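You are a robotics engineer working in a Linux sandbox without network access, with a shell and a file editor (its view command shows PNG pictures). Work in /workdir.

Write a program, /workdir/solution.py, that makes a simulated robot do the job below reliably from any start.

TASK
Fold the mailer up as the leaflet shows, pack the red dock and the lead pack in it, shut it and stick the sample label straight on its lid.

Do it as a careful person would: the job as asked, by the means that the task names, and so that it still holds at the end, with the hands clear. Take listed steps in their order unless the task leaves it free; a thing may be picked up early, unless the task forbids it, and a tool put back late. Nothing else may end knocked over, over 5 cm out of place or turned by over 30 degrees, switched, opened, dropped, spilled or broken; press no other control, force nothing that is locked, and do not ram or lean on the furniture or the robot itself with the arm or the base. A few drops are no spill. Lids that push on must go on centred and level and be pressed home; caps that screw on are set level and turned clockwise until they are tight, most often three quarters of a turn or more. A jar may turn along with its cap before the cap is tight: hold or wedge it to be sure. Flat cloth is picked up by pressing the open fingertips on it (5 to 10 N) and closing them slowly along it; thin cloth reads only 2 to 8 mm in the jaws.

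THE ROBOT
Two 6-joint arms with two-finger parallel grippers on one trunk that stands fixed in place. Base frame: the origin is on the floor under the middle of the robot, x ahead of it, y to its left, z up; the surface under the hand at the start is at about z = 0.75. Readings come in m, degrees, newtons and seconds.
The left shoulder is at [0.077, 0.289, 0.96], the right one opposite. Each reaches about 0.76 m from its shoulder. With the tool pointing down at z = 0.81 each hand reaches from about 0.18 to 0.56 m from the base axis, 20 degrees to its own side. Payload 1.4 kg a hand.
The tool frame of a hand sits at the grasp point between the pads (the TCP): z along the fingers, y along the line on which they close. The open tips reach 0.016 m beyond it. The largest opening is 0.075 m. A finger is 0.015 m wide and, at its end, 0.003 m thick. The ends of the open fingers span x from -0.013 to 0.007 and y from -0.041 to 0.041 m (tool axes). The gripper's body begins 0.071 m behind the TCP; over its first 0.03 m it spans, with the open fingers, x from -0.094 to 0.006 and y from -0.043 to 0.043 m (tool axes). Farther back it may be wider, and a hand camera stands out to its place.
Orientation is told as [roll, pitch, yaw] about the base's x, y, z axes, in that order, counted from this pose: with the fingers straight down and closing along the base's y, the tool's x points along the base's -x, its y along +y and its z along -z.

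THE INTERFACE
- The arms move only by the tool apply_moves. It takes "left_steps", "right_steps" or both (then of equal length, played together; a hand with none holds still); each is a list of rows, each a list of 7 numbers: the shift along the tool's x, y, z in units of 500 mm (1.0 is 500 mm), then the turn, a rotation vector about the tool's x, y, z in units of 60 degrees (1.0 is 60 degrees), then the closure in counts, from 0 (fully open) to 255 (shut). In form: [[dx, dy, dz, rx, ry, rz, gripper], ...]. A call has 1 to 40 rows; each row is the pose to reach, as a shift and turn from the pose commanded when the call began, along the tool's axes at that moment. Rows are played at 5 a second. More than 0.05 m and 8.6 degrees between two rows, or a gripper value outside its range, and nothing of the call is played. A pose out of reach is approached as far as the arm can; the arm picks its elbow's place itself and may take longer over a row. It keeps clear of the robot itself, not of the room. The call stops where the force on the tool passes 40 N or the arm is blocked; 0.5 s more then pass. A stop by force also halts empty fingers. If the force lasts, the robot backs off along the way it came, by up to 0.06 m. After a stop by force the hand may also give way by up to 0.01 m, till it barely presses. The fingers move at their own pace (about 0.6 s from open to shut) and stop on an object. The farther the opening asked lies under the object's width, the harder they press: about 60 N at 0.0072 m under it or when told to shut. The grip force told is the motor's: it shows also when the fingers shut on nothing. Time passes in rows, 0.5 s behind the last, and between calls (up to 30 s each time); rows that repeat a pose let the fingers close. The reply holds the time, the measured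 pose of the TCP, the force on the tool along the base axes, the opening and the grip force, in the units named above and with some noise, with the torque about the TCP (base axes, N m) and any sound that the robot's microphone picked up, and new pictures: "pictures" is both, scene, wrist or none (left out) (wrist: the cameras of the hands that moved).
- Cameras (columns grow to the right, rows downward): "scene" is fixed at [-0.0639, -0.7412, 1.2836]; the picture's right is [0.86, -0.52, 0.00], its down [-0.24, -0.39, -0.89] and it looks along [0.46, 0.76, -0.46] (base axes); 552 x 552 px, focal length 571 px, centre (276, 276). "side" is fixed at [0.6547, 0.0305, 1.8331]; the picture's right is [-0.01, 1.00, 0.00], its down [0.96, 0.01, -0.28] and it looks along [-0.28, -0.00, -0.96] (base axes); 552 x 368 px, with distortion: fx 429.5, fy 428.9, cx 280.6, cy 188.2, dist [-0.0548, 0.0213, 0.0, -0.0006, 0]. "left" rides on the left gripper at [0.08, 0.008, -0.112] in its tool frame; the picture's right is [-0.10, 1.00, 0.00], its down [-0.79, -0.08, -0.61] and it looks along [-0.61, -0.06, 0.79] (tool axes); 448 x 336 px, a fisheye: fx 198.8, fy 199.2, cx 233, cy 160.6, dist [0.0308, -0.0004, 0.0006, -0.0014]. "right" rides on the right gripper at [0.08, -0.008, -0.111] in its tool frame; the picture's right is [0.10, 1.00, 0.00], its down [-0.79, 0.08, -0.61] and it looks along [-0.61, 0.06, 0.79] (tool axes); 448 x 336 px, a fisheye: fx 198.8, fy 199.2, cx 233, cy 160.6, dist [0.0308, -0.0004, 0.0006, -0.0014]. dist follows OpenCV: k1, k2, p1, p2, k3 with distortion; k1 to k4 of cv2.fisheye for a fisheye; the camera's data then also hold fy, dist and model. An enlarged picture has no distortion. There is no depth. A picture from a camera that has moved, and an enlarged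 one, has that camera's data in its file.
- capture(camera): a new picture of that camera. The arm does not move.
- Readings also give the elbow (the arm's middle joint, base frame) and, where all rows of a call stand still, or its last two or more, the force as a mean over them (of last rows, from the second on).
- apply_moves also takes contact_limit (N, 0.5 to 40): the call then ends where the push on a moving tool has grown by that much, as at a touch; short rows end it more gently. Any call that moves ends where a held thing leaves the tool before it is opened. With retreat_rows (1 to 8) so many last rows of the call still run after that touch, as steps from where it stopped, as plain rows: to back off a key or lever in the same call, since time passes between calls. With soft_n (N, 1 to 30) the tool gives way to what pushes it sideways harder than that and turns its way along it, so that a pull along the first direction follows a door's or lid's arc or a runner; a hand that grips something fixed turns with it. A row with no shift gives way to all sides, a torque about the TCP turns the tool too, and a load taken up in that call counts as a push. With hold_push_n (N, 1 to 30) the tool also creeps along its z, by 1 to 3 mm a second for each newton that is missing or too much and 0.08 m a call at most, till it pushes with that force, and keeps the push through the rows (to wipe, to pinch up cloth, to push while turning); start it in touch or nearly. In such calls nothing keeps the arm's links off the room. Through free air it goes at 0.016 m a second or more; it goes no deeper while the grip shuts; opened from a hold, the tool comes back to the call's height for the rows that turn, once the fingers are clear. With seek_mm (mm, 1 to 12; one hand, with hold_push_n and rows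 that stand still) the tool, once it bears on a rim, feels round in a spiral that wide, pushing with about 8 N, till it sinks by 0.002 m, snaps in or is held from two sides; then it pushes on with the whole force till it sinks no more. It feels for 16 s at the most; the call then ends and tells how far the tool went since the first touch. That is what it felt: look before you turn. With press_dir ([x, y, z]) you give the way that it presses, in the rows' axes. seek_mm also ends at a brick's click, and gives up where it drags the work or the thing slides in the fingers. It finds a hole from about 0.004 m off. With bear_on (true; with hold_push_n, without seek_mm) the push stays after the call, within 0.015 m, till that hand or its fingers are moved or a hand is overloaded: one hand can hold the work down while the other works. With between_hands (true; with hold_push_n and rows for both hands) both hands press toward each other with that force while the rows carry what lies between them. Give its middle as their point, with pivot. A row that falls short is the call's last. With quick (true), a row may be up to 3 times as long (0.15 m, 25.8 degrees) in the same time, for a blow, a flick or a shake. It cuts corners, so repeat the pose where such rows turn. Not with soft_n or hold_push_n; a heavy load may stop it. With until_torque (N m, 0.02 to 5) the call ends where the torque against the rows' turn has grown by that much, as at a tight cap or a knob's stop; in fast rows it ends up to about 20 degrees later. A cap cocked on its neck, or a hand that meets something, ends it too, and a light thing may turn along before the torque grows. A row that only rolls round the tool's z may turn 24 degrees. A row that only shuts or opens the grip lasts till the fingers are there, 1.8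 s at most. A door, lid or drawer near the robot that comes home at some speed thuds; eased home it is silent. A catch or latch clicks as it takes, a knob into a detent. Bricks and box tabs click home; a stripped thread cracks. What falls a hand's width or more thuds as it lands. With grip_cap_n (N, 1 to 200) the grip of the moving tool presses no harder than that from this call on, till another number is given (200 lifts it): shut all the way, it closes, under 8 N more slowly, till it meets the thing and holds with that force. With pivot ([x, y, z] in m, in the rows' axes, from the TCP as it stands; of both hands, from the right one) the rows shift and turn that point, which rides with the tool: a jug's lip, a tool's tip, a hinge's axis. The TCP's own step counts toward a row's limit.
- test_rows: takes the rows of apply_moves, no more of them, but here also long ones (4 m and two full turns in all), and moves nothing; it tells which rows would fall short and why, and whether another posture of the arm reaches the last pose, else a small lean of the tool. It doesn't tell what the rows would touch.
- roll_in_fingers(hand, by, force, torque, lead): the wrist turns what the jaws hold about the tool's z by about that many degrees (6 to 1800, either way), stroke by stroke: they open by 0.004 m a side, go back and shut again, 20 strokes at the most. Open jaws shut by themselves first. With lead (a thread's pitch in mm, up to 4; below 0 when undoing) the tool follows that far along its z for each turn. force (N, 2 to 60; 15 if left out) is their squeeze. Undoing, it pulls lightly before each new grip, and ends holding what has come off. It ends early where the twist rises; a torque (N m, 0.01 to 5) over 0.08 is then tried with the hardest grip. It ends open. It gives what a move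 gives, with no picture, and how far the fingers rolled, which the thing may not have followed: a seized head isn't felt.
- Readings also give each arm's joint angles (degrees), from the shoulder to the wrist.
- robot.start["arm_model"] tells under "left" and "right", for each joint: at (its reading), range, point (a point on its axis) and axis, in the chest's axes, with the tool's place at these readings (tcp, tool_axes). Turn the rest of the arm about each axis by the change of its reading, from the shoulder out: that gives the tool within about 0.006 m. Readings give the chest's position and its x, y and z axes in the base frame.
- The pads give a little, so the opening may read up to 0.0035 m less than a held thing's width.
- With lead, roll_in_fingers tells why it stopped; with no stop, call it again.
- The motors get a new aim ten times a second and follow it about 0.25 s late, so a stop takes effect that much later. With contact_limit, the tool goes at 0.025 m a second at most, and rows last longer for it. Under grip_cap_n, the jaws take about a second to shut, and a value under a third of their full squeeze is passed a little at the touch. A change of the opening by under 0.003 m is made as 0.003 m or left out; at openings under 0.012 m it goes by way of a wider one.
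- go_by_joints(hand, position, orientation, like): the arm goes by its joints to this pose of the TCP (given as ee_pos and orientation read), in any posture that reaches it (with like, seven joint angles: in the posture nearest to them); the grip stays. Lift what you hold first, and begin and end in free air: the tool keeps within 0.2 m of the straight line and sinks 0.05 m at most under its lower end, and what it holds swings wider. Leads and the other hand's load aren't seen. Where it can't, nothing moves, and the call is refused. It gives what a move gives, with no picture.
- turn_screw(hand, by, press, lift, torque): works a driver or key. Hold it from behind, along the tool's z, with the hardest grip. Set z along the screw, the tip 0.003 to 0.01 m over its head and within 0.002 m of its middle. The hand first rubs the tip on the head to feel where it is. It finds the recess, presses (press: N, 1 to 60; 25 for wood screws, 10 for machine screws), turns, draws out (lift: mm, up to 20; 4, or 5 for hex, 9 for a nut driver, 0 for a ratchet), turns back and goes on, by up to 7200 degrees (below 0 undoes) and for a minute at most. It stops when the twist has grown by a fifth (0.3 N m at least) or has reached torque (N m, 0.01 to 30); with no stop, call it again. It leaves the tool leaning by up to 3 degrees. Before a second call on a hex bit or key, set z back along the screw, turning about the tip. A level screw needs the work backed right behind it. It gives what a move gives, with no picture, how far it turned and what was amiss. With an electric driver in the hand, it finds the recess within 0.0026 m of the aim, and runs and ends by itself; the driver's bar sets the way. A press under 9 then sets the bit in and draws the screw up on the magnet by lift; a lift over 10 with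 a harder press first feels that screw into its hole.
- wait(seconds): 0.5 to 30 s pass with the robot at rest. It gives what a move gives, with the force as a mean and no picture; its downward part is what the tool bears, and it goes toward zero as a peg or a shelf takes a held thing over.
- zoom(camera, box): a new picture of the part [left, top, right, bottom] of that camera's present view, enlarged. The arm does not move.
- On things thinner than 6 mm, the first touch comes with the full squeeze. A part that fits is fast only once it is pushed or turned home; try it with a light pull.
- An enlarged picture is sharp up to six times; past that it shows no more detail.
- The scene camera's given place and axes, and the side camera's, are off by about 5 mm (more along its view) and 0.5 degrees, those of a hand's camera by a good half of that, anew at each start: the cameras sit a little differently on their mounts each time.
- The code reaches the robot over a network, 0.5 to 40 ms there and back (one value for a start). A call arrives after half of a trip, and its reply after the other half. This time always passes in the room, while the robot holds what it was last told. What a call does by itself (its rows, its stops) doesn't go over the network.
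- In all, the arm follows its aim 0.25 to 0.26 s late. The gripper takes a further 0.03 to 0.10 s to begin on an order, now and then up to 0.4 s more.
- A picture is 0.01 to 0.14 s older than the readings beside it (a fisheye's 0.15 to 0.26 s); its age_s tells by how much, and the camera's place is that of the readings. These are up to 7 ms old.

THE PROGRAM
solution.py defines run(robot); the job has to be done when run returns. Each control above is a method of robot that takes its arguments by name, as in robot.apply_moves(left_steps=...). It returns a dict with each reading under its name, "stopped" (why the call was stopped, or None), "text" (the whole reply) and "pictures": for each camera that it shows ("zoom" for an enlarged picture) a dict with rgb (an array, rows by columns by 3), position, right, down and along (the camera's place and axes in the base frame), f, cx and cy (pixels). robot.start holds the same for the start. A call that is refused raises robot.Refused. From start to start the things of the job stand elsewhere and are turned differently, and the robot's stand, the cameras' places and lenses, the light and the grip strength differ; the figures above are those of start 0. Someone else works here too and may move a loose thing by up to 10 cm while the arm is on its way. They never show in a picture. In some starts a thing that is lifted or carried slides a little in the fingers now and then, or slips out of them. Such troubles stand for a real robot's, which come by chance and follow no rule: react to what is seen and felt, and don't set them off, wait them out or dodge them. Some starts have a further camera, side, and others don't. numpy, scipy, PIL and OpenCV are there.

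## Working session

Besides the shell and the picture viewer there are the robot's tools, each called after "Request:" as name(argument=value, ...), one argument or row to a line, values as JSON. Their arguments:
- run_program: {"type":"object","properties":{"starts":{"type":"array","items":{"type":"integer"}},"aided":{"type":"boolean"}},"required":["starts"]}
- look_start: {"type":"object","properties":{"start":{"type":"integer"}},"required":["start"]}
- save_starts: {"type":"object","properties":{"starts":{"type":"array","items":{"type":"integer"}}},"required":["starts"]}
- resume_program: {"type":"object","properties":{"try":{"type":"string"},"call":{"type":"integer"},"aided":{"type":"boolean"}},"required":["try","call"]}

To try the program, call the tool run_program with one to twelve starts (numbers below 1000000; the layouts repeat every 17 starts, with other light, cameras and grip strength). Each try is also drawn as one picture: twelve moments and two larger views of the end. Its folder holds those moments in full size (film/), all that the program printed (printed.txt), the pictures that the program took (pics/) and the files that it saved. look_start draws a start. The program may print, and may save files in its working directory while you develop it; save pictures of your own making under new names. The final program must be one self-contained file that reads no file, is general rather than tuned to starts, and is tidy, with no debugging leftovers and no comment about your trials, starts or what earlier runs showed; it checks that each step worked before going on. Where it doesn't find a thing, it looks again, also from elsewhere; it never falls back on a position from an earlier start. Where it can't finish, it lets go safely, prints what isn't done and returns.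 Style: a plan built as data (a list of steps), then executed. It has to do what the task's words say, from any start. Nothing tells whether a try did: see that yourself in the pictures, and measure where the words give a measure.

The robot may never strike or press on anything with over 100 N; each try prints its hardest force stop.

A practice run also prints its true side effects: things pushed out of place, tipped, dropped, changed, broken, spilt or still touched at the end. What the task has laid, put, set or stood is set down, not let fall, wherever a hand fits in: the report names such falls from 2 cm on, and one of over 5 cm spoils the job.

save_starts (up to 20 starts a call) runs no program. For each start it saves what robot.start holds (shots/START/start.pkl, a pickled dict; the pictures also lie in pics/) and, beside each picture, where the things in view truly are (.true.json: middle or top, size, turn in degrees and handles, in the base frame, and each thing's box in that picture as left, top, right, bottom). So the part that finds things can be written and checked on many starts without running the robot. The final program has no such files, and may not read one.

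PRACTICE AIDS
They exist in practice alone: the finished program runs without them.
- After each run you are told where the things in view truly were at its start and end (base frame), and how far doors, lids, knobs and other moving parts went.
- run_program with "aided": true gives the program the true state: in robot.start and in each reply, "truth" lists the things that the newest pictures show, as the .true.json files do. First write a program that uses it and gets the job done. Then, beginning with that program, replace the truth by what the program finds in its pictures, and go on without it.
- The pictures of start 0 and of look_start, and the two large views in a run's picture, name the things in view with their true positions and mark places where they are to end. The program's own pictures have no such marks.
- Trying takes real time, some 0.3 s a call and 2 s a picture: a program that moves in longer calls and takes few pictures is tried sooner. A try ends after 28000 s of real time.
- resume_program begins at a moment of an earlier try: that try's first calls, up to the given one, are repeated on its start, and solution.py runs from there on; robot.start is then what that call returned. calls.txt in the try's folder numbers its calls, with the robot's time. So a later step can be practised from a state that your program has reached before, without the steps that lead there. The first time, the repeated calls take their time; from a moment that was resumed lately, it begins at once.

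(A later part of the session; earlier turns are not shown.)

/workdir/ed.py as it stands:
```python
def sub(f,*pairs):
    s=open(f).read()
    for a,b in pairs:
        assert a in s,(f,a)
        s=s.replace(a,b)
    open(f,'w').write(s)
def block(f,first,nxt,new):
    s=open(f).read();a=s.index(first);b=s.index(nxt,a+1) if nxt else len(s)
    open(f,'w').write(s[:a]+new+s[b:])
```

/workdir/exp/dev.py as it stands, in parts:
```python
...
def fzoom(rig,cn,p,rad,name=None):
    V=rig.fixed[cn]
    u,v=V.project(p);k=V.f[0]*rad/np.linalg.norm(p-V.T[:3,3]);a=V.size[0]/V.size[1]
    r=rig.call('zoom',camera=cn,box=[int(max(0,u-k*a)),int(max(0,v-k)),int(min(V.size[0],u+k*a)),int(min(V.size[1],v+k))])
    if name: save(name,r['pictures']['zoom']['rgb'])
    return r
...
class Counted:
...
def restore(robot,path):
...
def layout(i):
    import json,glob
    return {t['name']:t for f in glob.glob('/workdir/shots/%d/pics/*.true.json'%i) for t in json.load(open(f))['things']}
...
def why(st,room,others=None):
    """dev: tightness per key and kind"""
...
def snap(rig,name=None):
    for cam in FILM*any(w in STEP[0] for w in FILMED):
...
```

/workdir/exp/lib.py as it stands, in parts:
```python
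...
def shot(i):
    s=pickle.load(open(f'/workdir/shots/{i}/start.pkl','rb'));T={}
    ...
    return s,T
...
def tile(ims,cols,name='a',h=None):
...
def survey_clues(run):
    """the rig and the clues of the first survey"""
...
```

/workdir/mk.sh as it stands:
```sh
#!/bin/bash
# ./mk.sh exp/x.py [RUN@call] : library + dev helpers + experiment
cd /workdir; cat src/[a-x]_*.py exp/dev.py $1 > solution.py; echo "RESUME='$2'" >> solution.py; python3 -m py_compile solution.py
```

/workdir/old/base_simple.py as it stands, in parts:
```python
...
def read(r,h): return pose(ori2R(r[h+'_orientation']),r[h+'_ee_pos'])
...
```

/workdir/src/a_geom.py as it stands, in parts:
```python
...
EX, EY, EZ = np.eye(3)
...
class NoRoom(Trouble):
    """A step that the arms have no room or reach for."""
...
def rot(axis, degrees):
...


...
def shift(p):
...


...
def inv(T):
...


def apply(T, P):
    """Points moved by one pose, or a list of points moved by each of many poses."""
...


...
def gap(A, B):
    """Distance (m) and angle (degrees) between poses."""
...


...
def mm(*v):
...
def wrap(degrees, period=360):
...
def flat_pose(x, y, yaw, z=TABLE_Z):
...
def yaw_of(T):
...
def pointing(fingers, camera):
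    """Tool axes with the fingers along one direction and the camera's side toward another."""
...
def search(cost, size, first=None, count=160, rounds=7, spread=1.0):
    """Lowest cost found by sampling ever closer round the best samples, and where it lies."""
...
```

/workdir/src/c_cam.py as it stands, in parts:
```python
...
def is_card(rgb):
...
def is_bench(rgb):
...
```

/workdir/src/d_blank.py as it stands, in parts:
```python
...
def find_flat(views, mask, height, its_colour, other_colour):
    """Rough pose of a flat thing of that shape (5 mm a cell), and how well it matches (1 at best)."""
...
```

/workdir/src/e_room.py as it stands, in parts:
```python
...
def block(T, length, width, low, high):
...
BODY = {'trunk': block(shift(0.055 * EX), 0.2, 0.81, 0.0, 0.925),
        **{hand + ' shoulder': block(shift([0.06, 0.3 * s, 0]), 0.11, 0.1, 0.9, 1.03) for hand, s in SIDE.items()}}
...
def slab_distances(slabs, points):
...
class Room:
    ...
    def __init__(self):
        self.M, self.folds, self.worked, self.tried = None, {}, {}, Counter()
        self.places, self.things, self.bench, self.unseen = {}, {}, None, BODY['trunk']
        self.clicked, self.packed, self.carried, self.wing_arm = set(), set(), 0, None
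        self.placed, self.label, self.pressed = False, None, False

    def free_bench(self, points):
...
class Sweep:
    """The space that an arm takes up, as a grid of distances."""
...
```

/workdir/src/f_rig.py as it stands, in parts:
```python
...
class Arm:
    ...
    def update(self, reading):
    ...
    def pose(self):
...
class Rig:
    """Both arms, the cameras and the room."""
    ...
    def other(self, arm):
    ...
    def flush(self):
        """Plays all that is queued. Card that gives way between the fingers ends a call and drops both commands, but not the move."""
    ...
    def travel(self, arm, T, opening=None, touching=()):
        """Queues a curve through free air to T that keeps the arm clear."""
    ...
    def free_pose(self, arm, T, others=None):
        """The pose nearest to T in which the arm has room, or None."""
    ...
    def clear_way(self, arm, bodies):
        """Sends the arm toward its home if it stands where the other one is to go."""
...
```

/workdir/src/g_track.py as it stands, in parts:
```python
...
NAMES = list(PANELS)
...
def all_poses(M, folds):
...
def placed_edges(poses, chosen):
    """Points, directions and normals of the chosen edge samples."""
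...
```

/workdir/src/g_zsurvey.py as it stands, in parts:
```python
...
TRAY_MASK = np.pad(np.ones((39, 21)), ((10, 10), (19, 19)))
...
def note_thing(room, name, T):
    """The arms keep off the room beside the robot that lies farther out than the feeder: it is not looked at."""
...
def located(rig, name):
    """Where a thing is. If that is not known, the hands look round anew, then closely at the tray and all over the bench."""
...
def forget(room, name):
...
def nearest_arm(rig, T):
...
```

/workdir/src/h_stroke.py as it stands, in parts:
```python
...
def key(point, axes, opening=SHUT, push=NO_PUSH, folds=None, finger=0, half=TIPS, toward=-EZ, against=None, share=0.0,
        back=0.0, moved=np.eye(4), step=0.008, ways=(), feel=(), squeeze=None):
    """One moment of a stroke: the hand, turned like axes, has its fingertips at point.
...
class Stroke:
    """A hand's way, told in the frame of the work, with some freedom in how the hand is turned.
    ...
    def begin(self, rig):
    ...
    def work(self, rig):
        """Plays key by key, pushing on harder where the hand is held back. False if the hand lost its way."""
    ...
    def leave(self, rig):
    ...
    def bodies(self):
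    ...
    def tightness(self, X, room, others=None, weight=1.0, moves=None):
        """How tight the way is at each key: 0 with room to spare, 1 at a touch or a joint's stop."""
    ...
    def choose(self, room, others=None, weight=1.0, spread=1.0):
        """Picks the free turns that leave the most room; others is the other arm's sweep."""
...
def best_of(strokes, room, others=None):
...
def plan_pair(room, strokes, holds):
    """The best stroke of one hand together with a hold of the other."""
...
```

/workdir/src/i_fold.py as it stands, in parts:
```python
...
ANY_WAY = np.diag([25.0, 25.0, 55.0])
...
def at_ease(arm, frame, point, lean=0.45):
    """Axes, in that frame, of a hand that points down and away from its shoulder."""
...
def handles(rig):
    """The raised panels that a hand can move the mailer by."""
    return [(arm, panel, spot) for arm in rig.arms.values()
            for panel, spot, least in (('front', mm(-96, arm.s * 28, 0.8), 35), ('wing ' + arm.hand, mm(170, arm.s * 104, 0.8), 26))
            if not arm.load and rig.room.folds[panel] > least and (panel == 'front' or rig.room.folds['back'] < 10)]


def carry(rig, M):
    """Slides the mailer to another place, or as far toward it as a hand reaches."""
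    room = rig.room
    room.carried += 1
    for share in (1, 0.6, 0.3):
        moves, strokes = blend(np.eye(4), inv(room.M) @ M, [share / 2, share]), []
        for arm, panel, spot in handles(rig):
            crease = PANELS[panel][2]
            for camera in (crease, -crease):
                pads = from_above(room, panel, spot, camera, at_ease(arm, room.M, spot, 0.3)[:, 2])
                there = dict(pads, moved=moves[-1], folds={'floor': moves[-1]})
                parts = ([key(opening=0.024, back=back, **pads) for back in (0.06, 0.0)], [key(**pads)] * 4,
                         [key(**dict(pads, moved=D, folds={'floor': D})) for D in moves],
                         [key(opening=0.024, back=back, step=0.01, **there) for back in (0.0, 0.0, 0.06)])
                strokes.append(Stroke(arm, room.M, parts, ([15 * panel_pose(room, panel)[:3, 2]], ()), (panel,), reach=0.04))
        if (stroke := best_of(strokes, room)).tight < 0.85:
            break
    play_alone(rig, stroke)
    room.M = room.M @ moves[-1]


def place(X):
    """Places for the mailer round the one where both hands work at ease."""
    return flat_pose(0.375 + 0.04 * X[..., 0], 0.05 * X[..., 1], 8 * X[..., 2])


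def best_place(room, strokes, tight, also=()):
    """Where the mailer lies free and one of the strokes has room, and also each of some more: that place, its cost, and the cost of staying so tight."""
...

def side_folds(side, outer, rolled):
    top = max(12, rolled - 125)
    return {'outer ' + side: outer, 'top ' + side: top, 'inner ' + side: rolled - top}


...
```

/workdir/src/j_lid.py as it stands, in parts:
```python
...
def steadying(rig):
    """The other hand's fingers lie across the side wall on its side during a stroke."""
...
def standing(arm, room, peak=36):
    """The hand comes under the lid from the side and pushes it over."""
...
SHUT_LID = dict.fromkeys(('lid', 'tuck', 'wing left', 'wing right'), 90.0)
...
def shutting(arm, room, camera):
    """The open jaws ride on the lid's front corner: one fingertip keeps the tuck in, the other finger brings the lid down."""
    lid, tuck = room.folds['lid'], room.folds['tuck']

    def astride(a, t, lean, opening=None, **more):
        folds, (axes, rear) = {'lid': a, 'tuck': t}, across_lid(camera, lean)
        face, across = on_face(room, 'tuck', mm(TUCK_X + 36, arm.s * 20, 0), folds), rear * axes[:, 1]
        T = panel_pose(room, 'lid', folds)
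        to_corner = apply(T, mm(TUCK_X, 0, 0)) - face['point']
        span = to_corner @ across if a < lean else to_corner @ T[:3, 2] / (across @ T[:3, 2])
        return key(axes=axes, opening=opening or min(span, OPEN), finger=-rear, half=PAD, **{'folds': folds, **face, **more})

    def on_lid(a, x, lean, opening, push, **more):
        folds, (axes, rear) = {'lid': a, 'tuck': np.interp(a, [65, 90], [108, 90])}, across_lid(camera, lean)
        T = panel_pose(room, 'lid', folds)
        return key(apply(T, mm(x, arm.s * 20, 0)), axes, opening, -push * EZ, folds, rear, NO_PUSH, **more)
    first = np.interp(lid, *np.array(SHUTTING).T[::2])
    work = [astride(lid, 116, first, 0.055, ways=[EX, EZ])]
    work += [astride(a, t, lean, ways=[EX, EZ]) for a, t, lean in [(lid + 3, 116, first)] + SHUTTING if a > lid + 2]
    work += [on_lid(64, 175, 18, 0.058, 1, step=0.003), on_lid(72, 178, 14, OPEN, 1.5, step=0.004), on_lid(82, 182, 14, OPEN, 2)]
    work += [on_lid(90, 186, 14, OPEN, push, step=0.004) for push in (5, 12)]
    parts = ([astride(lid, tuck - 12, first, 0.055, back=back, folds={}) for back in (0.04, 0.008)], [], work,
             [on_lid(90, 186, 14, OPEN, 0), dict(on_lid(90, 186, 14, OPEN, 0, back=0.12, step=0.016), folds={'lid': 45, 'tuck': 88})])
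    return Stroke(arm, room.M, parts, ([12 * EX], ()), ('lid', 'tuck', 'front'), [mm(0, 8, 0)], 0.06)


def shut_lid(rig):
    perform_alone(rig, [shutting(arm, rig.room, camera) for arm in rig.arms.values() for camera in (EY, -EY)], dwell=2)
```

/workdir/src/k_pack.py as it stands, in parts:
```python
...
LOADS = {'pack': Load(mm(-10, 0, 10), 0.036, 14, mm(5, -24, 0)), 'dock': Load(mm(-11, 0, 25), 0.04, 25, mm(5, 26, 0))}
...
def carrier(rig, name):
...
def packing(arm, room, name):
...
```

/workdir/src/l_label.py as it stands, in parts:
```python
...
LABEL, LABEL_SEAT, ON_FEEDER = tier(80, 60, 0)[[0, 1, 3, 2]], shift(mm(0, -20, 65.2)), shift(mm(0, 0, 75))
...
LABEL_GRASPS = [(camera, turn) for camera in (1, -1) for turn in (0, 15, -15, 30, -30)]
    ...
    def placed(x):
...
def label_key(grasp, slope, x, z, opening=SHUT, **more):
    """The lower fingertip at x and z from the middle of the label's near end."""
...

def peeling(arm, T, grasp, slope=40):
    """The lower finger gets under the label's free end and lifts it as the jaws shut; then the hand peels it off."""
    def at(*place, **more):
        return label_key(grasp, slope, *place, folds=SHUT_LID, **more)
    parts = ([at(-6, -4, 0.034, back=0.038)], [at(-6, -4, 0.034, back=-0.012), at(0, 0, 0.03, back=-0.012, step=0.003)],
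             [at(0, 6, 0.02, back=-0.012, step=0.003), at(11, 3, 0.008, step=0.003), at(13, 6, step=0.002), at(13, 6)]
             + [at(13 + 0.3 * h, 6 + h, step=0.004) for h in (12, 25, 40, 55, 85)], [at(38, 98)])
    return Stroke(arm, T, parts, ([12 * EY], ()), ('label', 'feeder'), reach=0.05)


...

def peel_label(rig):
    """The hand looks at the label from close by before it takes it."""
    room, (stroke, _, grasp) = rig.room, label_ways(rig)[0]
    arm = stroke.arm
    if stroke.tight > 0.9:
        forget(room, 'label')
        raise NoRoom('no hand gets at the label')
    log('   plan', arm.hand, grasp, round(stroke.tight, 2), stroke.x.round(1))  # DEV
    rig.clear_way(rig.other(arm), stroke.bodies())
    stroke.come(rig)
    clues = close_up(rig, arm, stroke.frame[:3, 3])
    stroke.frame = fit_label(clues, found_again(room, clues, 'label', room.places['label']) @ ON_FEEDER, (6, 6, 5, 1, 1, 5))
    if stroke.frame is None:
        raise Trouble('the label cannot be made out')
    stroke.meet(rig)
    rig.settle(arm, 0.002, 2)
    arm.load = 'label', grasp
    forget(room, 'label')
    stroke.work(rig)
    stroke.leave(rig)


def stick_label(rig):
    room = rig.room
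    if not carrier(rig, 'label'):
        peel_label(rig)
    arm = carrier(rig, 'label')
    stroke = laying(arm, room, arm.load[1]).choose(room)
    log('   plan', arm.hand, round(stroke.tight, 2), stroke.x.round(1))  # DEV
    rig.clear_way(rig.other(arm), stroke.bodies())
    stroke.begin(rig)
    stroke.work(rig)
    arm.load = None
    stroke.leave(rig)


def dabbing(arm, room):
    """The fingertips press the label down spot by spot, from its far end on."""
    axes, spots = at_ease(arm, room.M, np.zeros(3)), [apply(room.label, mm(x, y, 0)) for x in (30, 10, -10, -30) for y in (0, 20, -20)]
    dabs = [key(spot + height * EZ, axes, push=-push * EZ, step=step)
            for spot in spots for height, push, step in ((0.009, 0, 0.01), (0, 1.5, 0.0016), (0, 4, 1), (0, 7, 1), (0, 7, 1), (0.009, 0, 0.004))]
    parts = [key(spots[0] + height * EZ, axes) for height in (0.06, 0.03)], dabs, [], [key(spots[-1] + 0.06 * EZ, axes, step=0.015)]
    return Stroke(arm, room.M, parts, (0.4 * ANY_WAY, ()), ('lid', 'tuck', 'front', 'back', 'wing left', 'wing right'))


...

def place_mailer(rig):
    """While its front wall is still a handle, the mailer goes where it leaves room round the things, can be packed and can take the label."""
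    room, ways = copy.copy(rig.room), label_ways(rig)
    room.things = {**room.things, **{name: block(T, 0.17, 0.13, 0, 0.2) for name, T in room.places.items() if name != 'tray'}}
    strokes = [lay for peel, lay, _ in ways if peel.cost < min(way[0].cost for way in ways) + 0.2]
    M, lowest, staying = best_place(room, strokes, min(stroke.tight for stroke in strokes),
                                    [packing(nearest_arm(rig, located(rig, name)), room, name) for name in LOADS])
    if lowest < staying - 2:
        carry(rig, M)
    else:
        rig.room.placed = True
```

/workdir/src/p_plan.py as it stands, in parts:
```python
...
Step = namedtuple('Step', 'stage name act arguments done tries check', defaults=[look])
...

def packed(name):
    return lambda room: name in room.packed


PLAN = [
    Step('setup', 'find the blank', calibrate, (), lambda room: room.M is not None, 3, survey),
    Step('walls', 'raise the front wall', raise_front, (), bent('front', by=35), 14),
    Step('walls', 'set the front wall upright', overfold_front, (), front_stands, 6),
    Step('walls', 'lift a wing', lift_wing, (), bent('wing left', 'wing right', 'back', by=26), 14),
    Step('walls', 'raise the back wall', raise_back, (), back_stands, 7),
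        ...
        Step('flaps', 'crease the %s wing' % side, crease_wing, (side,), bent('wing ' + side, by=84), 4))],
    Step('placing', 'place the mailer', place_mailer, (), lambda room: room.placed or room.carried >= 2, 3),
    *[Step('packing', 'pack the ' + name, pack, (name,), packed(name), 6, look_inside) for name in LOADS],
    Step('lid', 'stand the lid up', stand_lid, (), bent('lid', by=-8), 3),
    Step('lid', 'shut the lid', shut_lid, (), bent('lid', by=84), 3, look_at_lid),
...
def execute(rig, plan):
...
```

```bash
cd /workdir && cat > /tmp/e6.py <<'EOF'
from ed import *
f='src/i_fold.py'
block(f,'def place(X):','def side_folds','''def best_place(room, strokes, tight, also=(), leeway=1.0):
    """Where the mailer lies free and one of the strokes has room, and also one of each further list, near where both hands work at ease.

    Gives that place, its cost, and the cost of staying so tight."""
    rim = placed_edges(all_poses(np.eye(4), room.folds), slice(None, None, 2))[0]
    fixtures, middle, scale = np.array([BODY['trunk'], *room.things.values()]), [0.375, 0, 0], leeway * np.array([0.04, 0.05, 8])
    here = (np.r_[room.M[:2, 3], yaw_of(room.M)] - middle) / scale

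    def place(X):
        return flat_pose(*(middle + scale * X[..., :3]).T)

    def from_things(X):
        return slab_distances(fixtures, apply(place(X), rim[None])).min((0, 2))
    apart_here = from_things(here[None])[0]

    def cramped(stroke, X, choices):
        return 20 * stroke.tightness(choices, room, moves=place(X) @ inv(room.M)).max(0) ** 2

    def lying(X):
        on_way = [from_things(here + t * (X - here)) + max(0.022 - apart_here - 0.025 * t, 0) for t in (0.15, 0.3, 0.5, 0.75)]
        apart = np.min([from_things(X), *on_way], 0)
        from_edge = room.free_bench(apply(place(X), rim[None, rim[:, 2] < 0.03])).min(1)
        lacking = np.maximum([(0.022 - apart) / 0.008, (0.01 - apart) / 0.002, (0.018 - from_edge) / 0.005], 0)
        further = sum(np.min([cramped(stroke, X, np.tile(stroke.x, (len(X), 1))) for stroke in group], 0) for group in also)
        return (lacking ** 2).sum(0) + (X ** 2).sum(1) + further
    first, found = search(lying, 3, here / 2, count=20, rounds=4, spread=1.5)[1], []
    for stroke in strokes:
        def cost(X):
            return lying(X[:, :3]) + cramped(stroke, X, X[:, 3:]) + 10 * X[:, 3:] ** 2 @ stroke.price
        found.append(search(cost, 3 + stroke.size, np.r_[first, np.zeros(stroke.size)], count=24, rounds=6))
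    lowest, x = min(found, key=lambda result: result[0])
    log('   place', round(lowest, 1), round(lying(here[None])[0], 1), round(tight, 2), place(x)[:2, 3], round(yaw_of(place(x))))  # DEV
    return place(x), lowest, lying(here[None])[0] + 20 * tight ** 2


def make_room(rig, strokes, tight):
    """Moves the mailer to where the strokes are less tight. False if it lies well enough, or as well as it can."""
    if tight < (0.9 if rig.room.placed else 0.6) or rig.room.carried >= 2 or not handles(rig):
        return False
    M, lowest, staying = best_place(rig.room, strokes, tight if tight > 0.9 else min(stroke.tight for stroke in strokes))
    if better := lowest < staying - 1.5 and max(np.divide(gap(M, rig.room.M), (0.012, 4))) > 1:
        carry(rig, M)
    return better


''')
sub(f,("and (panel == 'front' or rig.room.folds['back'] < 10)]","and rig.room.folds['lid' if panel == 'front' else 'back'] < 15]"),
("""                         [key(**dict(pads, moved=D, folds={'floor': D})) for D in moves],
                         [key(opening=0.024,""","""                         [key(ways=[EX, EY], **dict(pads, moved=D, folds={'floor': D})) for D in moves],
                         [key(**there)] + [key(opening=0.024,"""))
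sub('src/e_room.py',("self.placed, self.label, self.pressed = False,","self.placed, self.label, self.pressed = set(),"))
sub('src/j_lid.py',("for camera in (EY, -EY)], dwell=2)","for camera in (EY, -EY)], dwell=12)"))
f='src/l_label.py'
block(f,'def peeling(','def peel_label','''def peeling(arm, T, grasp, slope):
    """The lower finger gets under the label's free end and lifts it as the jaws shut; then the hand peels it off."""
    wide = max(0.034, 0.016 / np.cos(np.radians(slope)))

    def at(*place, **more):
        return label_key(grasp, slope, *place, folds=SHUT_LID, **more)
    lifting = [at(0, z, opening, back=-0.012, step=0.003) for z, opening in np.linspace([0, wide - 0.004], [6, 0.02], 2 + (wide > 0.04))]
    parts = ([at(-6, -3, wide, back=0.038)], [at(-6, -3, wide, back=-0.012), lifting[0]],
             lifting[1:] + [at(11, 3, 0.008, step=0.003), at(13, 6, step=0.002), at(13, 6)]
             + [at(13 + 0.3 * h, 6 + h, step=0.004) for h in (12, 25, 40, 55, 85)], [at(38, 98)])
    return Stroke(arm, T, parts, ([2.5 * EY], ()), ('label', 'feeder'), reach=0.05)


def laying(arm, room, grasp):
    """The label's far end meets the lid first, and the hand swings down about it."""
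    def at(angle, *opening, **more):
        x, _, z = rot(EY, angle) @ (-66.5 * EX)
        return label_key(grasp, 54, 80 + x, z, *opening, folds=SHUT_LID, **more)
    parts = ([at(62, moved=shift(0.025 * EZ))], [], [at(angle, step=0.004) for angle in (62, 48, 34, 20, 6)],
             [at(6, 0.012, moved=shift(mm(x, 0, z)), step=0.004) for x, z in ((0, 0), (0, 0), (-18, 1), (-34, 24), (-38, 65))])
    return Stroke(arm, room.M @ LABEL_SEAT, parts, ([8 * EY], ()), ('lid',))


def label_ways(rig):
    """For each grasp: what it costs to peel the label with it, the way to do so, the way to lay it, and the grasp."""
    room, T = rig.room, located(rig, 'label') @ ON_FEEDER
    arm, ways = nearest_arm(rig, T), []
    for grasp in LABEL_GRASPS:
        peels = {slope: peeling(arm, T, grasp, slope).choose(room) for slope in (42, 58, 70)}
        costs = {slope: peel.cost + (grasp[1] / 90) ** 2 + ((slope - 42) / 70) ** 2 for slope, peel in peels.items()}
        slope = min(costs, key=costs.get)
        peels[slope].slope = slope  # DEV
        ways.append((costs[slope], peels[slope], laying(arm, room, grasp).choose(room), grasp))
    return ways


''')
sub(f,("room, (stroke, _, grasp) = rig.room, label_ways(rig)[0]","room, (_, stroke, lay, grasp) = rig.room, min(label_ways(rig), key=lambda way: way[0] + way[2].cost)"),
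("    if stroke.tight > 0.9:\n        forget(room, 'label')\n        raise NoRoom('no hand gets at the label')","    if max(stroke.tight, lay.tight) > 0.9:\n        forget(room, 'label')\n        raise NoRoom('no hand gets the label onto the lid')"),
("log('   plan', arm.hand, grasp, round","log('   plan', arm.hand, grasp, stroke.slope, round"))
block(f,'def stick_label','def dabbing','''def pinning(rig, stroke):
    """The other hand pins the label on the lid while the fingers that laid it pull free of its glue."""
    arm, spot = rig.other(stroke.arm), apply(LABEL_SEAT, mm(14, 0, 0))
    holds = []
    for camera in (EX, -EX, arm.s * EY):
        def at(height, **more):
            return key(spot + height * EZ, pointing([0, -0.7 * arm.s, -0.7], camera), **more)
        parts = ([at(0.03, back=0.05), at(0.01)], [at(0, push=-1.5 * EZ, step=0.0016), at(0, push=-9 * EZ)], [], [at(0.01, step=0.004), at(0.03, back=0.05)])
        holds.append(Stroke(arm, rig.room.M, parts, (0.5 * ANY_WAY, ()), NAMES, [mm(6, 0, 0)]))
    return best_of(holds, rig.room, Sweep(stroke.bodies()[:, stroke.leaves:]))


def stick_label(rig):
    room = rig.room
    if not carrier(rig, 'label'):
        peel_label(rig)
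    arm = carrier(rig, 'label')
    stroke = laying(arm, room, arm.load[1]).choose(room)
    hold = pinning(rig, stroke)
    log('   plan', arm.hand, round(stroke.tight, 2), stroke.x.round(1), round(hold.tight, 2), hold.x.round(1))  # DEV
    rig.clear_way(hold.arm, stroke.bodies())
    stroke.begin(rig)
    stroke.work(rig)
    arm.load = None
    with contextlib.suppress(Trouble):
        hold.begin(rig)
        rig.flush()
    snap(rig)  # DEV
    stroke.leave(rig)
    rig.flush()
    snap(rig)  # DEV
    hold.leave(rig)


''')
block(f,'def place_mailer',None,'''def to_pack(rig):
    first, second = (packing(nearest_arm(rig, located(rig, name)), rig.room, name).choose(rig.room) for name in LOADS)
    return [first], [[second]]


def to_finish(rig):
    ways, later = label_ways(rig), copy.copy(rig.room)
    later.folds = {**later.folds, 'lid': 7, 'tuck': 85}
    lays = [lay for cost, _, lay, _ in ways if cost < min(way[0] for way in ways) + 0.25]
    return lays, [[shutting(arm, later, camera) for arm in rig.arms.values() for camera in (EY, -EY)]]


def place_mailer(rig, purpose):
    """While its front wall is still a handle, the mailer goes where it leaves room round the things and for the strokes of that purpose."""
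    (strokes, also), room = purpose(rig), copy.copy(rig.room)
    room.things = {**room.things, **{name: block(T, 0.15, 0.11, -0.05, 0.15) for name, T in room.places.items() if name != 'tray'}}
    M, lowest, staying = best_place(room, strokes, min(stroke.tight for stroke in strokes), also, 2.2)
    if lowest < staying - 2.5:
        carry(rig, M)
    else:
        room.placed.add(purpose)
''')
sub('src/p_plan.py',("""    Step('placing', 'place the mailer', place_mailer, (), lambda room: room.placed or room.carried >= 2, 3),
""","""    Step('placing', 'place the mailer for packing', place_mailer, (to_pack,), placed(to_pack), 3),
"""),("""    Step('lid', 'stand the lid up',""","""    Step('placing anew', 'place the mailer for the label', place_mailer, (to_finish,), placed(to_finish), 3),
    Step('lid', 'stand the lid up',"""),("""def packed(name):""","""def placed(purpose):
    return lambda room: purpose in room.placed or room.carried >= 3


def packed(name):"""))
EOF
PYTHONPATH=. python3 /tmp/e6.py
cat > exp/t_fin.py <<'EOF'
# the end game for every layout's label, from one packed state
exec(open('/workdir/exp/lib.py').read())
log=lambda *a:None
class R: start=shot(3)[0];Refused=Exception
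for L in range(16):
    run=[r for r in sorted(os.listdir('/workdir/runs')) if r.startswith(('074','081')) and int(r[-2:])%17==L][-1]
    r0,clues=survey_clues(run);A=pickle.load(open('/workdir/runs/%s/auto.pkl'%run,'rb'));bench=next(b for n in sorted(A) for b in [pickle.loads(A[n])[4]['bench']] if b is not None)
    rig,_=restore(R,sys.argv[1]);room=rig.room;room.things={};room.places={};room.bench=bench;room.placed=set();room.M=flat_pose(.39+.04*(L in(1,7)),0,0)
    t=layout(L)['sample label'];note_thing(room,'label',flat_pose(*t['centre'][:2],wrap(t['yaw']+90,180)))
    note_thing(room,'tray',find_flat([c.view for c in clues],TRAY_MASK,0.008,is_green,lambda rgb:is_card(rgb)|is_bench(rgb))[0])
    def carry(rig,M): room.M=M
    t0=time.time();place_mailer(rig,to_finish);dt=time.time()-t0
    room.folds.update(lid=-50);st,h=plan_pair(room,[standing(a,room) for a in rig.arms.values()],steadying(rig))
    room.folds.update(lid=7);sh=best_of([shutting(a,room,c) for a in rig.arms.values() for c in (EY,-EY)],room)
    room.folds.update(SHUT_LID);c,p,l,g=min(label_ways(rig),key=lambda w:w[0]+w[2].cost);room.label=LABEL_SEAT
    print('L',L,(room.M[:2,3]*1e3).round(),round(yaw_of(room.M)),g,p.slope,'stand %.1f %.1f shut %.1f peel %.1f lay %.1f pin %.1f dab %.1f  %.0fs'%(st.tight,h.tight,sh.tight,p.tight,l.tight,pinning(rig,l).tight,best_of([dabbing(a,room) for a in rig.arms.values()],room).tight,dt),flush=True)
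EOF
grep -B1 '^## stand the lid' runs/081_start52/log.txt | cut -c1-40; python3 exp/t_fin.py 081_start52@$(grep -B1 '^## stand the lid' runs/081_start52/log.txt | grep -o '@[0-9]*' | head -1 | tr -d @)
```

```text
   inside dock [ 8.5 25. ] -2.7
## stand the lid upTraceback (most recent call last):
  File "/workdir/exp/t_fin.py", line 8, in <module>
    rig,_=restore(R,sys.argv[1]);room=rig.room;room.things={};room.places={};room.bench=bench;room.placed=set();room.M=flat_pose(.39+.04*(L in(1,7)),0,0)
          ~~~~~~~^^^^^^^^^^^^^^^
  File "<string>", line 49, in restore
  File "<string>", line 45, in load_state
ValueError: invalid literal for int() with base 10: ''
```

```bash
cd /workdir && grep -A400 '^## pack the dock' runs/081_start52/log.txt | grep '^==\|^##' | cut -c1-30 | head -5; N=$(grep -A400 '^## pack the dock' runs/081_start52/log.txt | grep -o '^== @[0-9]*' | head -1 | tr -d '=@ '); timeout 570 python3 exp/t_fin.py 081_start52@$N
```

```text
## pack the dock
== @524 t890 q0.76/1 back=90 B
## stand the lid up
== @544 t923 q0.69/1 back=90 B
## shut the lid
L 0 [ 381. -109.] 11 (1, -15) 42 stand 0.2 0.0 shut 0.0 peel 0.0 lay 0.0 pin 0.9 dab 0.0  15s
L 1 [438. 161.] -13 (-1, 15) 70 stand 0.2 0.1 shut 0.8 peel 0.0 lay 0.2 pin 0.3 dab 0.0  11s
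L 2 [ 348. -119.] 0 (1, 0) 42 stand 0.2 0.0 shut 0.0 peel 0.0 lay 0.0 pin 1.7 dab 0.0  18s
L 3 [ 354. -115.] -35 (-1, -15) 70 stand 0.3 0.0 shut 0.1 peel 0.2 lay 0.0 pin 0.2 dab 0.0  13s
L 4 [351. 145.] -12 (-1, -15) 70 stand 0.1 0.0 shut 0.1 peel 0.2 lay 0.0 pin 0.3 dab 0.0  13s
L 5 [364. 185.] -3 (1, 15) 70 stand 0.1 0.0 shut 0.0 peel 0.0 lay 0.0 pin 0.4 dab 0.0  12s
L 6 [352. 125.] -11 (-1, -15) 70 stand 0.1 0.0 shut 0.1 peel 0.0 lay 0.0 pin 0.2 dab 0.0  15s
L 7 [373. 153.] -4 (1, 0) 42 stand 0.2 0.0 shut 0.1 peel 0.0 lay 0.0 pin 0.2 dab 0.0  18s
L 8 [ 347. -110.] -1 (1, 0) 42 stand 0.2 0.0 shut 0.0 peel 0.1 lay 0.0 pin 1.5 dab 0.0  19s
L 9 [358. 144.] -6 (1, 0) 42 stand 0.2 0.0 shut 0.1 peel 0.0 lay 0.0 pin 0.2 dab 0.0  18s
L 10 [368. 146.] -6 (-1, -15) 70 stand 0.2 0.0 shut 0.1 peel 0.2 lay 0.0 pin 0.3 dab 0.0  12s
L 11 [ 349. -106.] 1 (1, 0) 42 stand 0.2 0.0 shut 0.0 peel 0.0 lay 0.0 pin 1.4 dab 0.0  18s
L 12 [355. 143.] -7 (1, 15) 42 stand 0.2 0.0 shut 0.1 peel 0.1 lay 0.0 pin 0.3 dab 0.0  18s
L 13 [368. 161.] -4 (1, 30) 58 stand 0.1 0.0 shut 0.1 peel 0.0 lay 0.0 pin 0.3 dab 0.0  11s
L 14 [394. 157.] -2 (1, 30) 42 stand 0.2 0.0 shut 0.1 peel 0.4 lay 0.0 pin 1.0 dab 0.0  13s
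L 15 [355. 143.] -8 (1, 15) 58 stand 0.1 0.0 shut 0.1 peel 0.0 lay 0.0 pin 0.2 dab 0.0  16s
```

```bash
cd /workdir && cat > /tmp/t3.py <<'EOF'
exec(open('/workdir/exp/lib.py').read())
log=print
class R: start=shot(3)[0];Refused=Exception
rig,_=restore(R,'081_start52@524');room=rig.room;room.things={};room.folds.update(lid=7,tuck=85)
for x,y,yaw in ((.39,0,0),(.39,-.05,0),(.39,.05,0),(.39,0,-12),(.43,0,0),(.36,0,0),(.39,0,10)):
    room.M=flat_pose(x,y,yaw);S=[shutting(a,room,c).choose(room) for a in rig.arms.values() for c in (EY,-EY)]
    print(x,y,yaw,[(round(float(s.tight),1),round(float(s.x[0]),1)) for s in S])
room.folds.update(SHUT_LID)
for x,y,yaw,g in ((.348,-.119,0,(1,0)),(.39,0,0,(1,0)),(.394,.157,-2,(1,30))):
    room.M=flat_pose(x,y,yaw);l=laying(rig.left,room,g).choose(room);p=pinning(rig,l);print(x,y,l.x,p.tight);why(p,room,Sweep(l.bodies()[:,l.leaves:]))
EOF
python3 /tmp/t3.py | cut -c1-130
```

```text
0.39 0 0 [(0.1, -2.0), (2.1, -1.9), (2.2, 1.9), (0.1, 1.5)]
0.39 -0.05 0 [(0.2, -2.7), (2.7, -1.8), (1.6, 1.5), (0.0, 1.1)]
0.39 0.05 0 [(0.1, -1.6), (1.5, -1.5), (2.8, 1.8), (0.1, 2.2)]
0.39 0 -12 [(0.4, -2.8), (0.8, -0.9), (3.7, 3.0), (0.0, 1.2)]
0.43 0 0 [(0.5, -2.8), (1.8, -1.5), (1.9, 1.5), (0.2, 2.7)]
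0.36 0 0 [(0.1, -1.4), (2.4, -2.4), (2.5, 2.5), (0.0, 1.1)]
0.39 0 10 [(0.1, -1.6), (3.3, -2.3), (1.2, 1.0), (0.2, 2.1)]
0.348 -0.119 [0.] 1.5720936924219133
why right [ 1.6  1.2 -0.6  0.9]
  key 1 room 0.0  strain 0.0  other 1.2
  key 2 room 0.0  strain 0.0  other 1.2
  key 3 room 0.0  strain 0.0  other 1.2
  key 4 room 0.0  strain 0.0  other 1.2
0.39 0 [0.] 0.21186843439936642
why right [ 1.2 -0.9  1.   1. ]
0.394 0.157 [0.] 1.0962037406861782
why right [1.3 0.8 1.1 0.5]
```

```bash
cd /workdir && cat > /tmp/e7.py <<'EOF'
from ed import *
f='src/l_label.py'
block(f,'def pinning','def stick_label','''def pinning(arm, room):
    """Ways to pin the label on the lid, while the fingers that laid it pull free of its glue."""
    spot, strokes = apply(LABEL_SEAT, mm(16, 0, 0)), []
    for lean, swing in ((0.8, 0), (0.8, 70), (0.8, -70), (0.3, 0)):
        def at(height, **more):
            return key(spot + height * EZ, at_ease(arm, room.M, spot, lean) @ rot(EZ, swing), **more)
        parts = ([at(0.03, back=0.05), at(0.01)], [at(0, push=-1.5 * EZ, step=0.0016), at(0, push=-9 * EZ)], [], [at(0.01, step=0.004), at(0.03, back=0.05)])
        strokes.append(Stroke(arm, room.M, parts, (0.7 * ANY_WAY, ()), NAMES, [mm(7, 0, 0), mm(0, 8, 0)]))
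    return strokes


''')
sub(f,("hold = pinning(rig, stroke)","hold = best_of(pinning(rig.other(arm), room), room, Sweep(stroke.bodies()[:, stroke.leaves:]))"),
("    return lays, [[shutting(arm, later, camera) for arm in rig.arms.values() for camera in (EY, -EY)]]",
"    return lays, [[shutting(arm, later, arm.s * EY) for arm in rig.arms.values()], pinning(rig.other(lays[0].arm), later)[::3]]"),
("key(spot + height * EZ, at_ease(arm, room.M, spot, lean) @ rot(EZ, swing), **more)","key(spot + height * EZ, at_ease(arm, room.M, spot, lean) @ rot(EZ, swing), folds=SHUT_LID, **more)"))
sub('src/j_lid.py',("""    return Stroke(arm, room.M, parts, ([12 * EX], ()), ('lid', 'tuck', 'front'), [mm(0, 8, 0)], 0.06)
""","""    stroke = Stroke(arm, room.M, parts, ([-12 * arm.s * EX], ()), ('lid', 'tuck', 'front'), [mm(0, 8, 0)], 0.06)
    stroke.x[0] = 1.6
    return stroke
"""))
sub('exp/t_fin.py',("pinning(rig,l).tight","best_of(pinning(rig.right,room),room,Sweep(l.bodies()[:,l.leaves:])).tight"))
EOF
PYTHONPATH=. python3 /tmp/e7.py; timeout 570 python3 exp/t_fin.py 081_start52@524
```

```text
L 0 [390.   0.] 0 (1, 0) 42 stand 0.2 0.0 shut 0.1 peel 0.0 lay 0.0 pin 0.1 dab 0.0  14s
L 1 [420.  18.] -30 (-1, 15) 70 stand 0.3 0.0 shut 0.0 peel 0.0 lay 0.0 pin 0.1 dab 0.0  11s
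L 2 [390.   0.] 0 (1, 0) 42 stand 0.2 0.0 shut 0.1 peel 0.0 lay 0.0 pin 0.1 dab 0.0  16s
L 3 [369.  28.] -21 (-1, -15) 70 stand 0.1 0.0 shut 0.0 peel 0.2 lay 0.0 pin 0.2 dab 0.0  13s
L 4 [413.   2.] -15 (-1, -30) 70 stand 0.2 0.0 shut 0.0 peel 0.3 lay 0.0 pin 0.2 dab 0.0  13s
L 5 [390.   0.] 0 (1, 15) 70 stand 0.1 0.0 shut 0.1 peel 0.0 lay 0.0 pin 0.5 dab 0.0  11s
L 6 [409.  28.] -24 (-1, 0) 70 stand 0.3 0.0 shut 0.0 peel 0.0 lay 0.0 pin 0.1 dab 0.0  14s
L 7 [384.   2.] 1 (1, 0) 42 stand 0.1 0.0 shut 0.1 peel 0.0 lay 0.0 pin 0.1 dab 0.0  16s
L 8 [390.   0.] 0 (1, 15) 42 stand 0.2 0.0 shut 0.1 peel 0.0 lay 0.0 pin 0.5 dab 0.0  17s
L 9 [390.   0.] 0 (1, 0) 42 stand 0.2 0.0 shut 0.1 peel 0.0 lay 0.0 pin 0.2 dab 0.0  14s
L 10 [395.  43.] -16 (-1, -15) 70 stand 0.1 0.0 shut 0.0 peel 0.2 lay 0.0 pin 0.1 dab 0.0  11s
L 11 [390.   0.] 0 (1, 0) 42 stand 0.2 0.0 shut 0.1 peel 0.0 lay 0.0 pin 0.2 dab 0.0  15s
L 12 [390.   0.] 0 (1, 15) 42 stand 0.2 0.0 shut 0.1 peel 0.1 lay 0.0 pin 0.8 dab 0.0  16s
L 13 [390.   0.] 0 (1, 15) 70 stand 0.3 0.0 shut 0.1 peel 0.0 lay 0.0 pin 0.6 dab 0.0  12s
L 14 [401.  17.] -10 (1, 30) 42 stand 0.1 0.0 shut 0.0 peel 0.4 lay 0.0 pin 0.9 dab 0.0  13s
L 15 [390.   0.] 0 (1, 15) 58 stand 0.2 0.0 shut 0.1 peel 0.0 lay 0.0 pin 0.7 dab 0.0  14s
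```

```bash
cd /workdir && python3 - <<'EOF'
from ed import *
sub('src/l_label.py',("peel.cost + (grasp[1] / 90) ** 2 +","peel.cost + max(grasp[1] / 55, -grasp[1] / 90) ** 2 +"))
EOF
cat > exp/n1.py <<'EOF'
def main(robot):
    global snap,laying
    rig=Rig(Counted(robot));execute(rig,PLAN[:1]);room=rig.room;T=located(rig,'label')
    class Free:
        cost=tight=0
        def choose(s,r): return s
    laying=lambda *a:Free()
    def snap(rig):
        for cam in ('scene','side'): fzoom(rig,cam,apply(T,mm(-20,0,100)),0.07,'f%03d_%s'%(rig.robot.n,cam))
    peel_label(rig);rig.flush();snap(rig)
    a=rig.left;P=rig.free_pose(a,pose(label_key(a.load[1],54,0,0)['axes'],[.36,.14,.92]));rig.travel(a,P);rig.flush()
    for cam in ('scene','side'): fzoom(rig,cam,a.pose[:3,3]-0.02*EZ,0.07,'z_'+cam)
EOF
./mk.sh exp/n1.py
```

```text
(no output)
```

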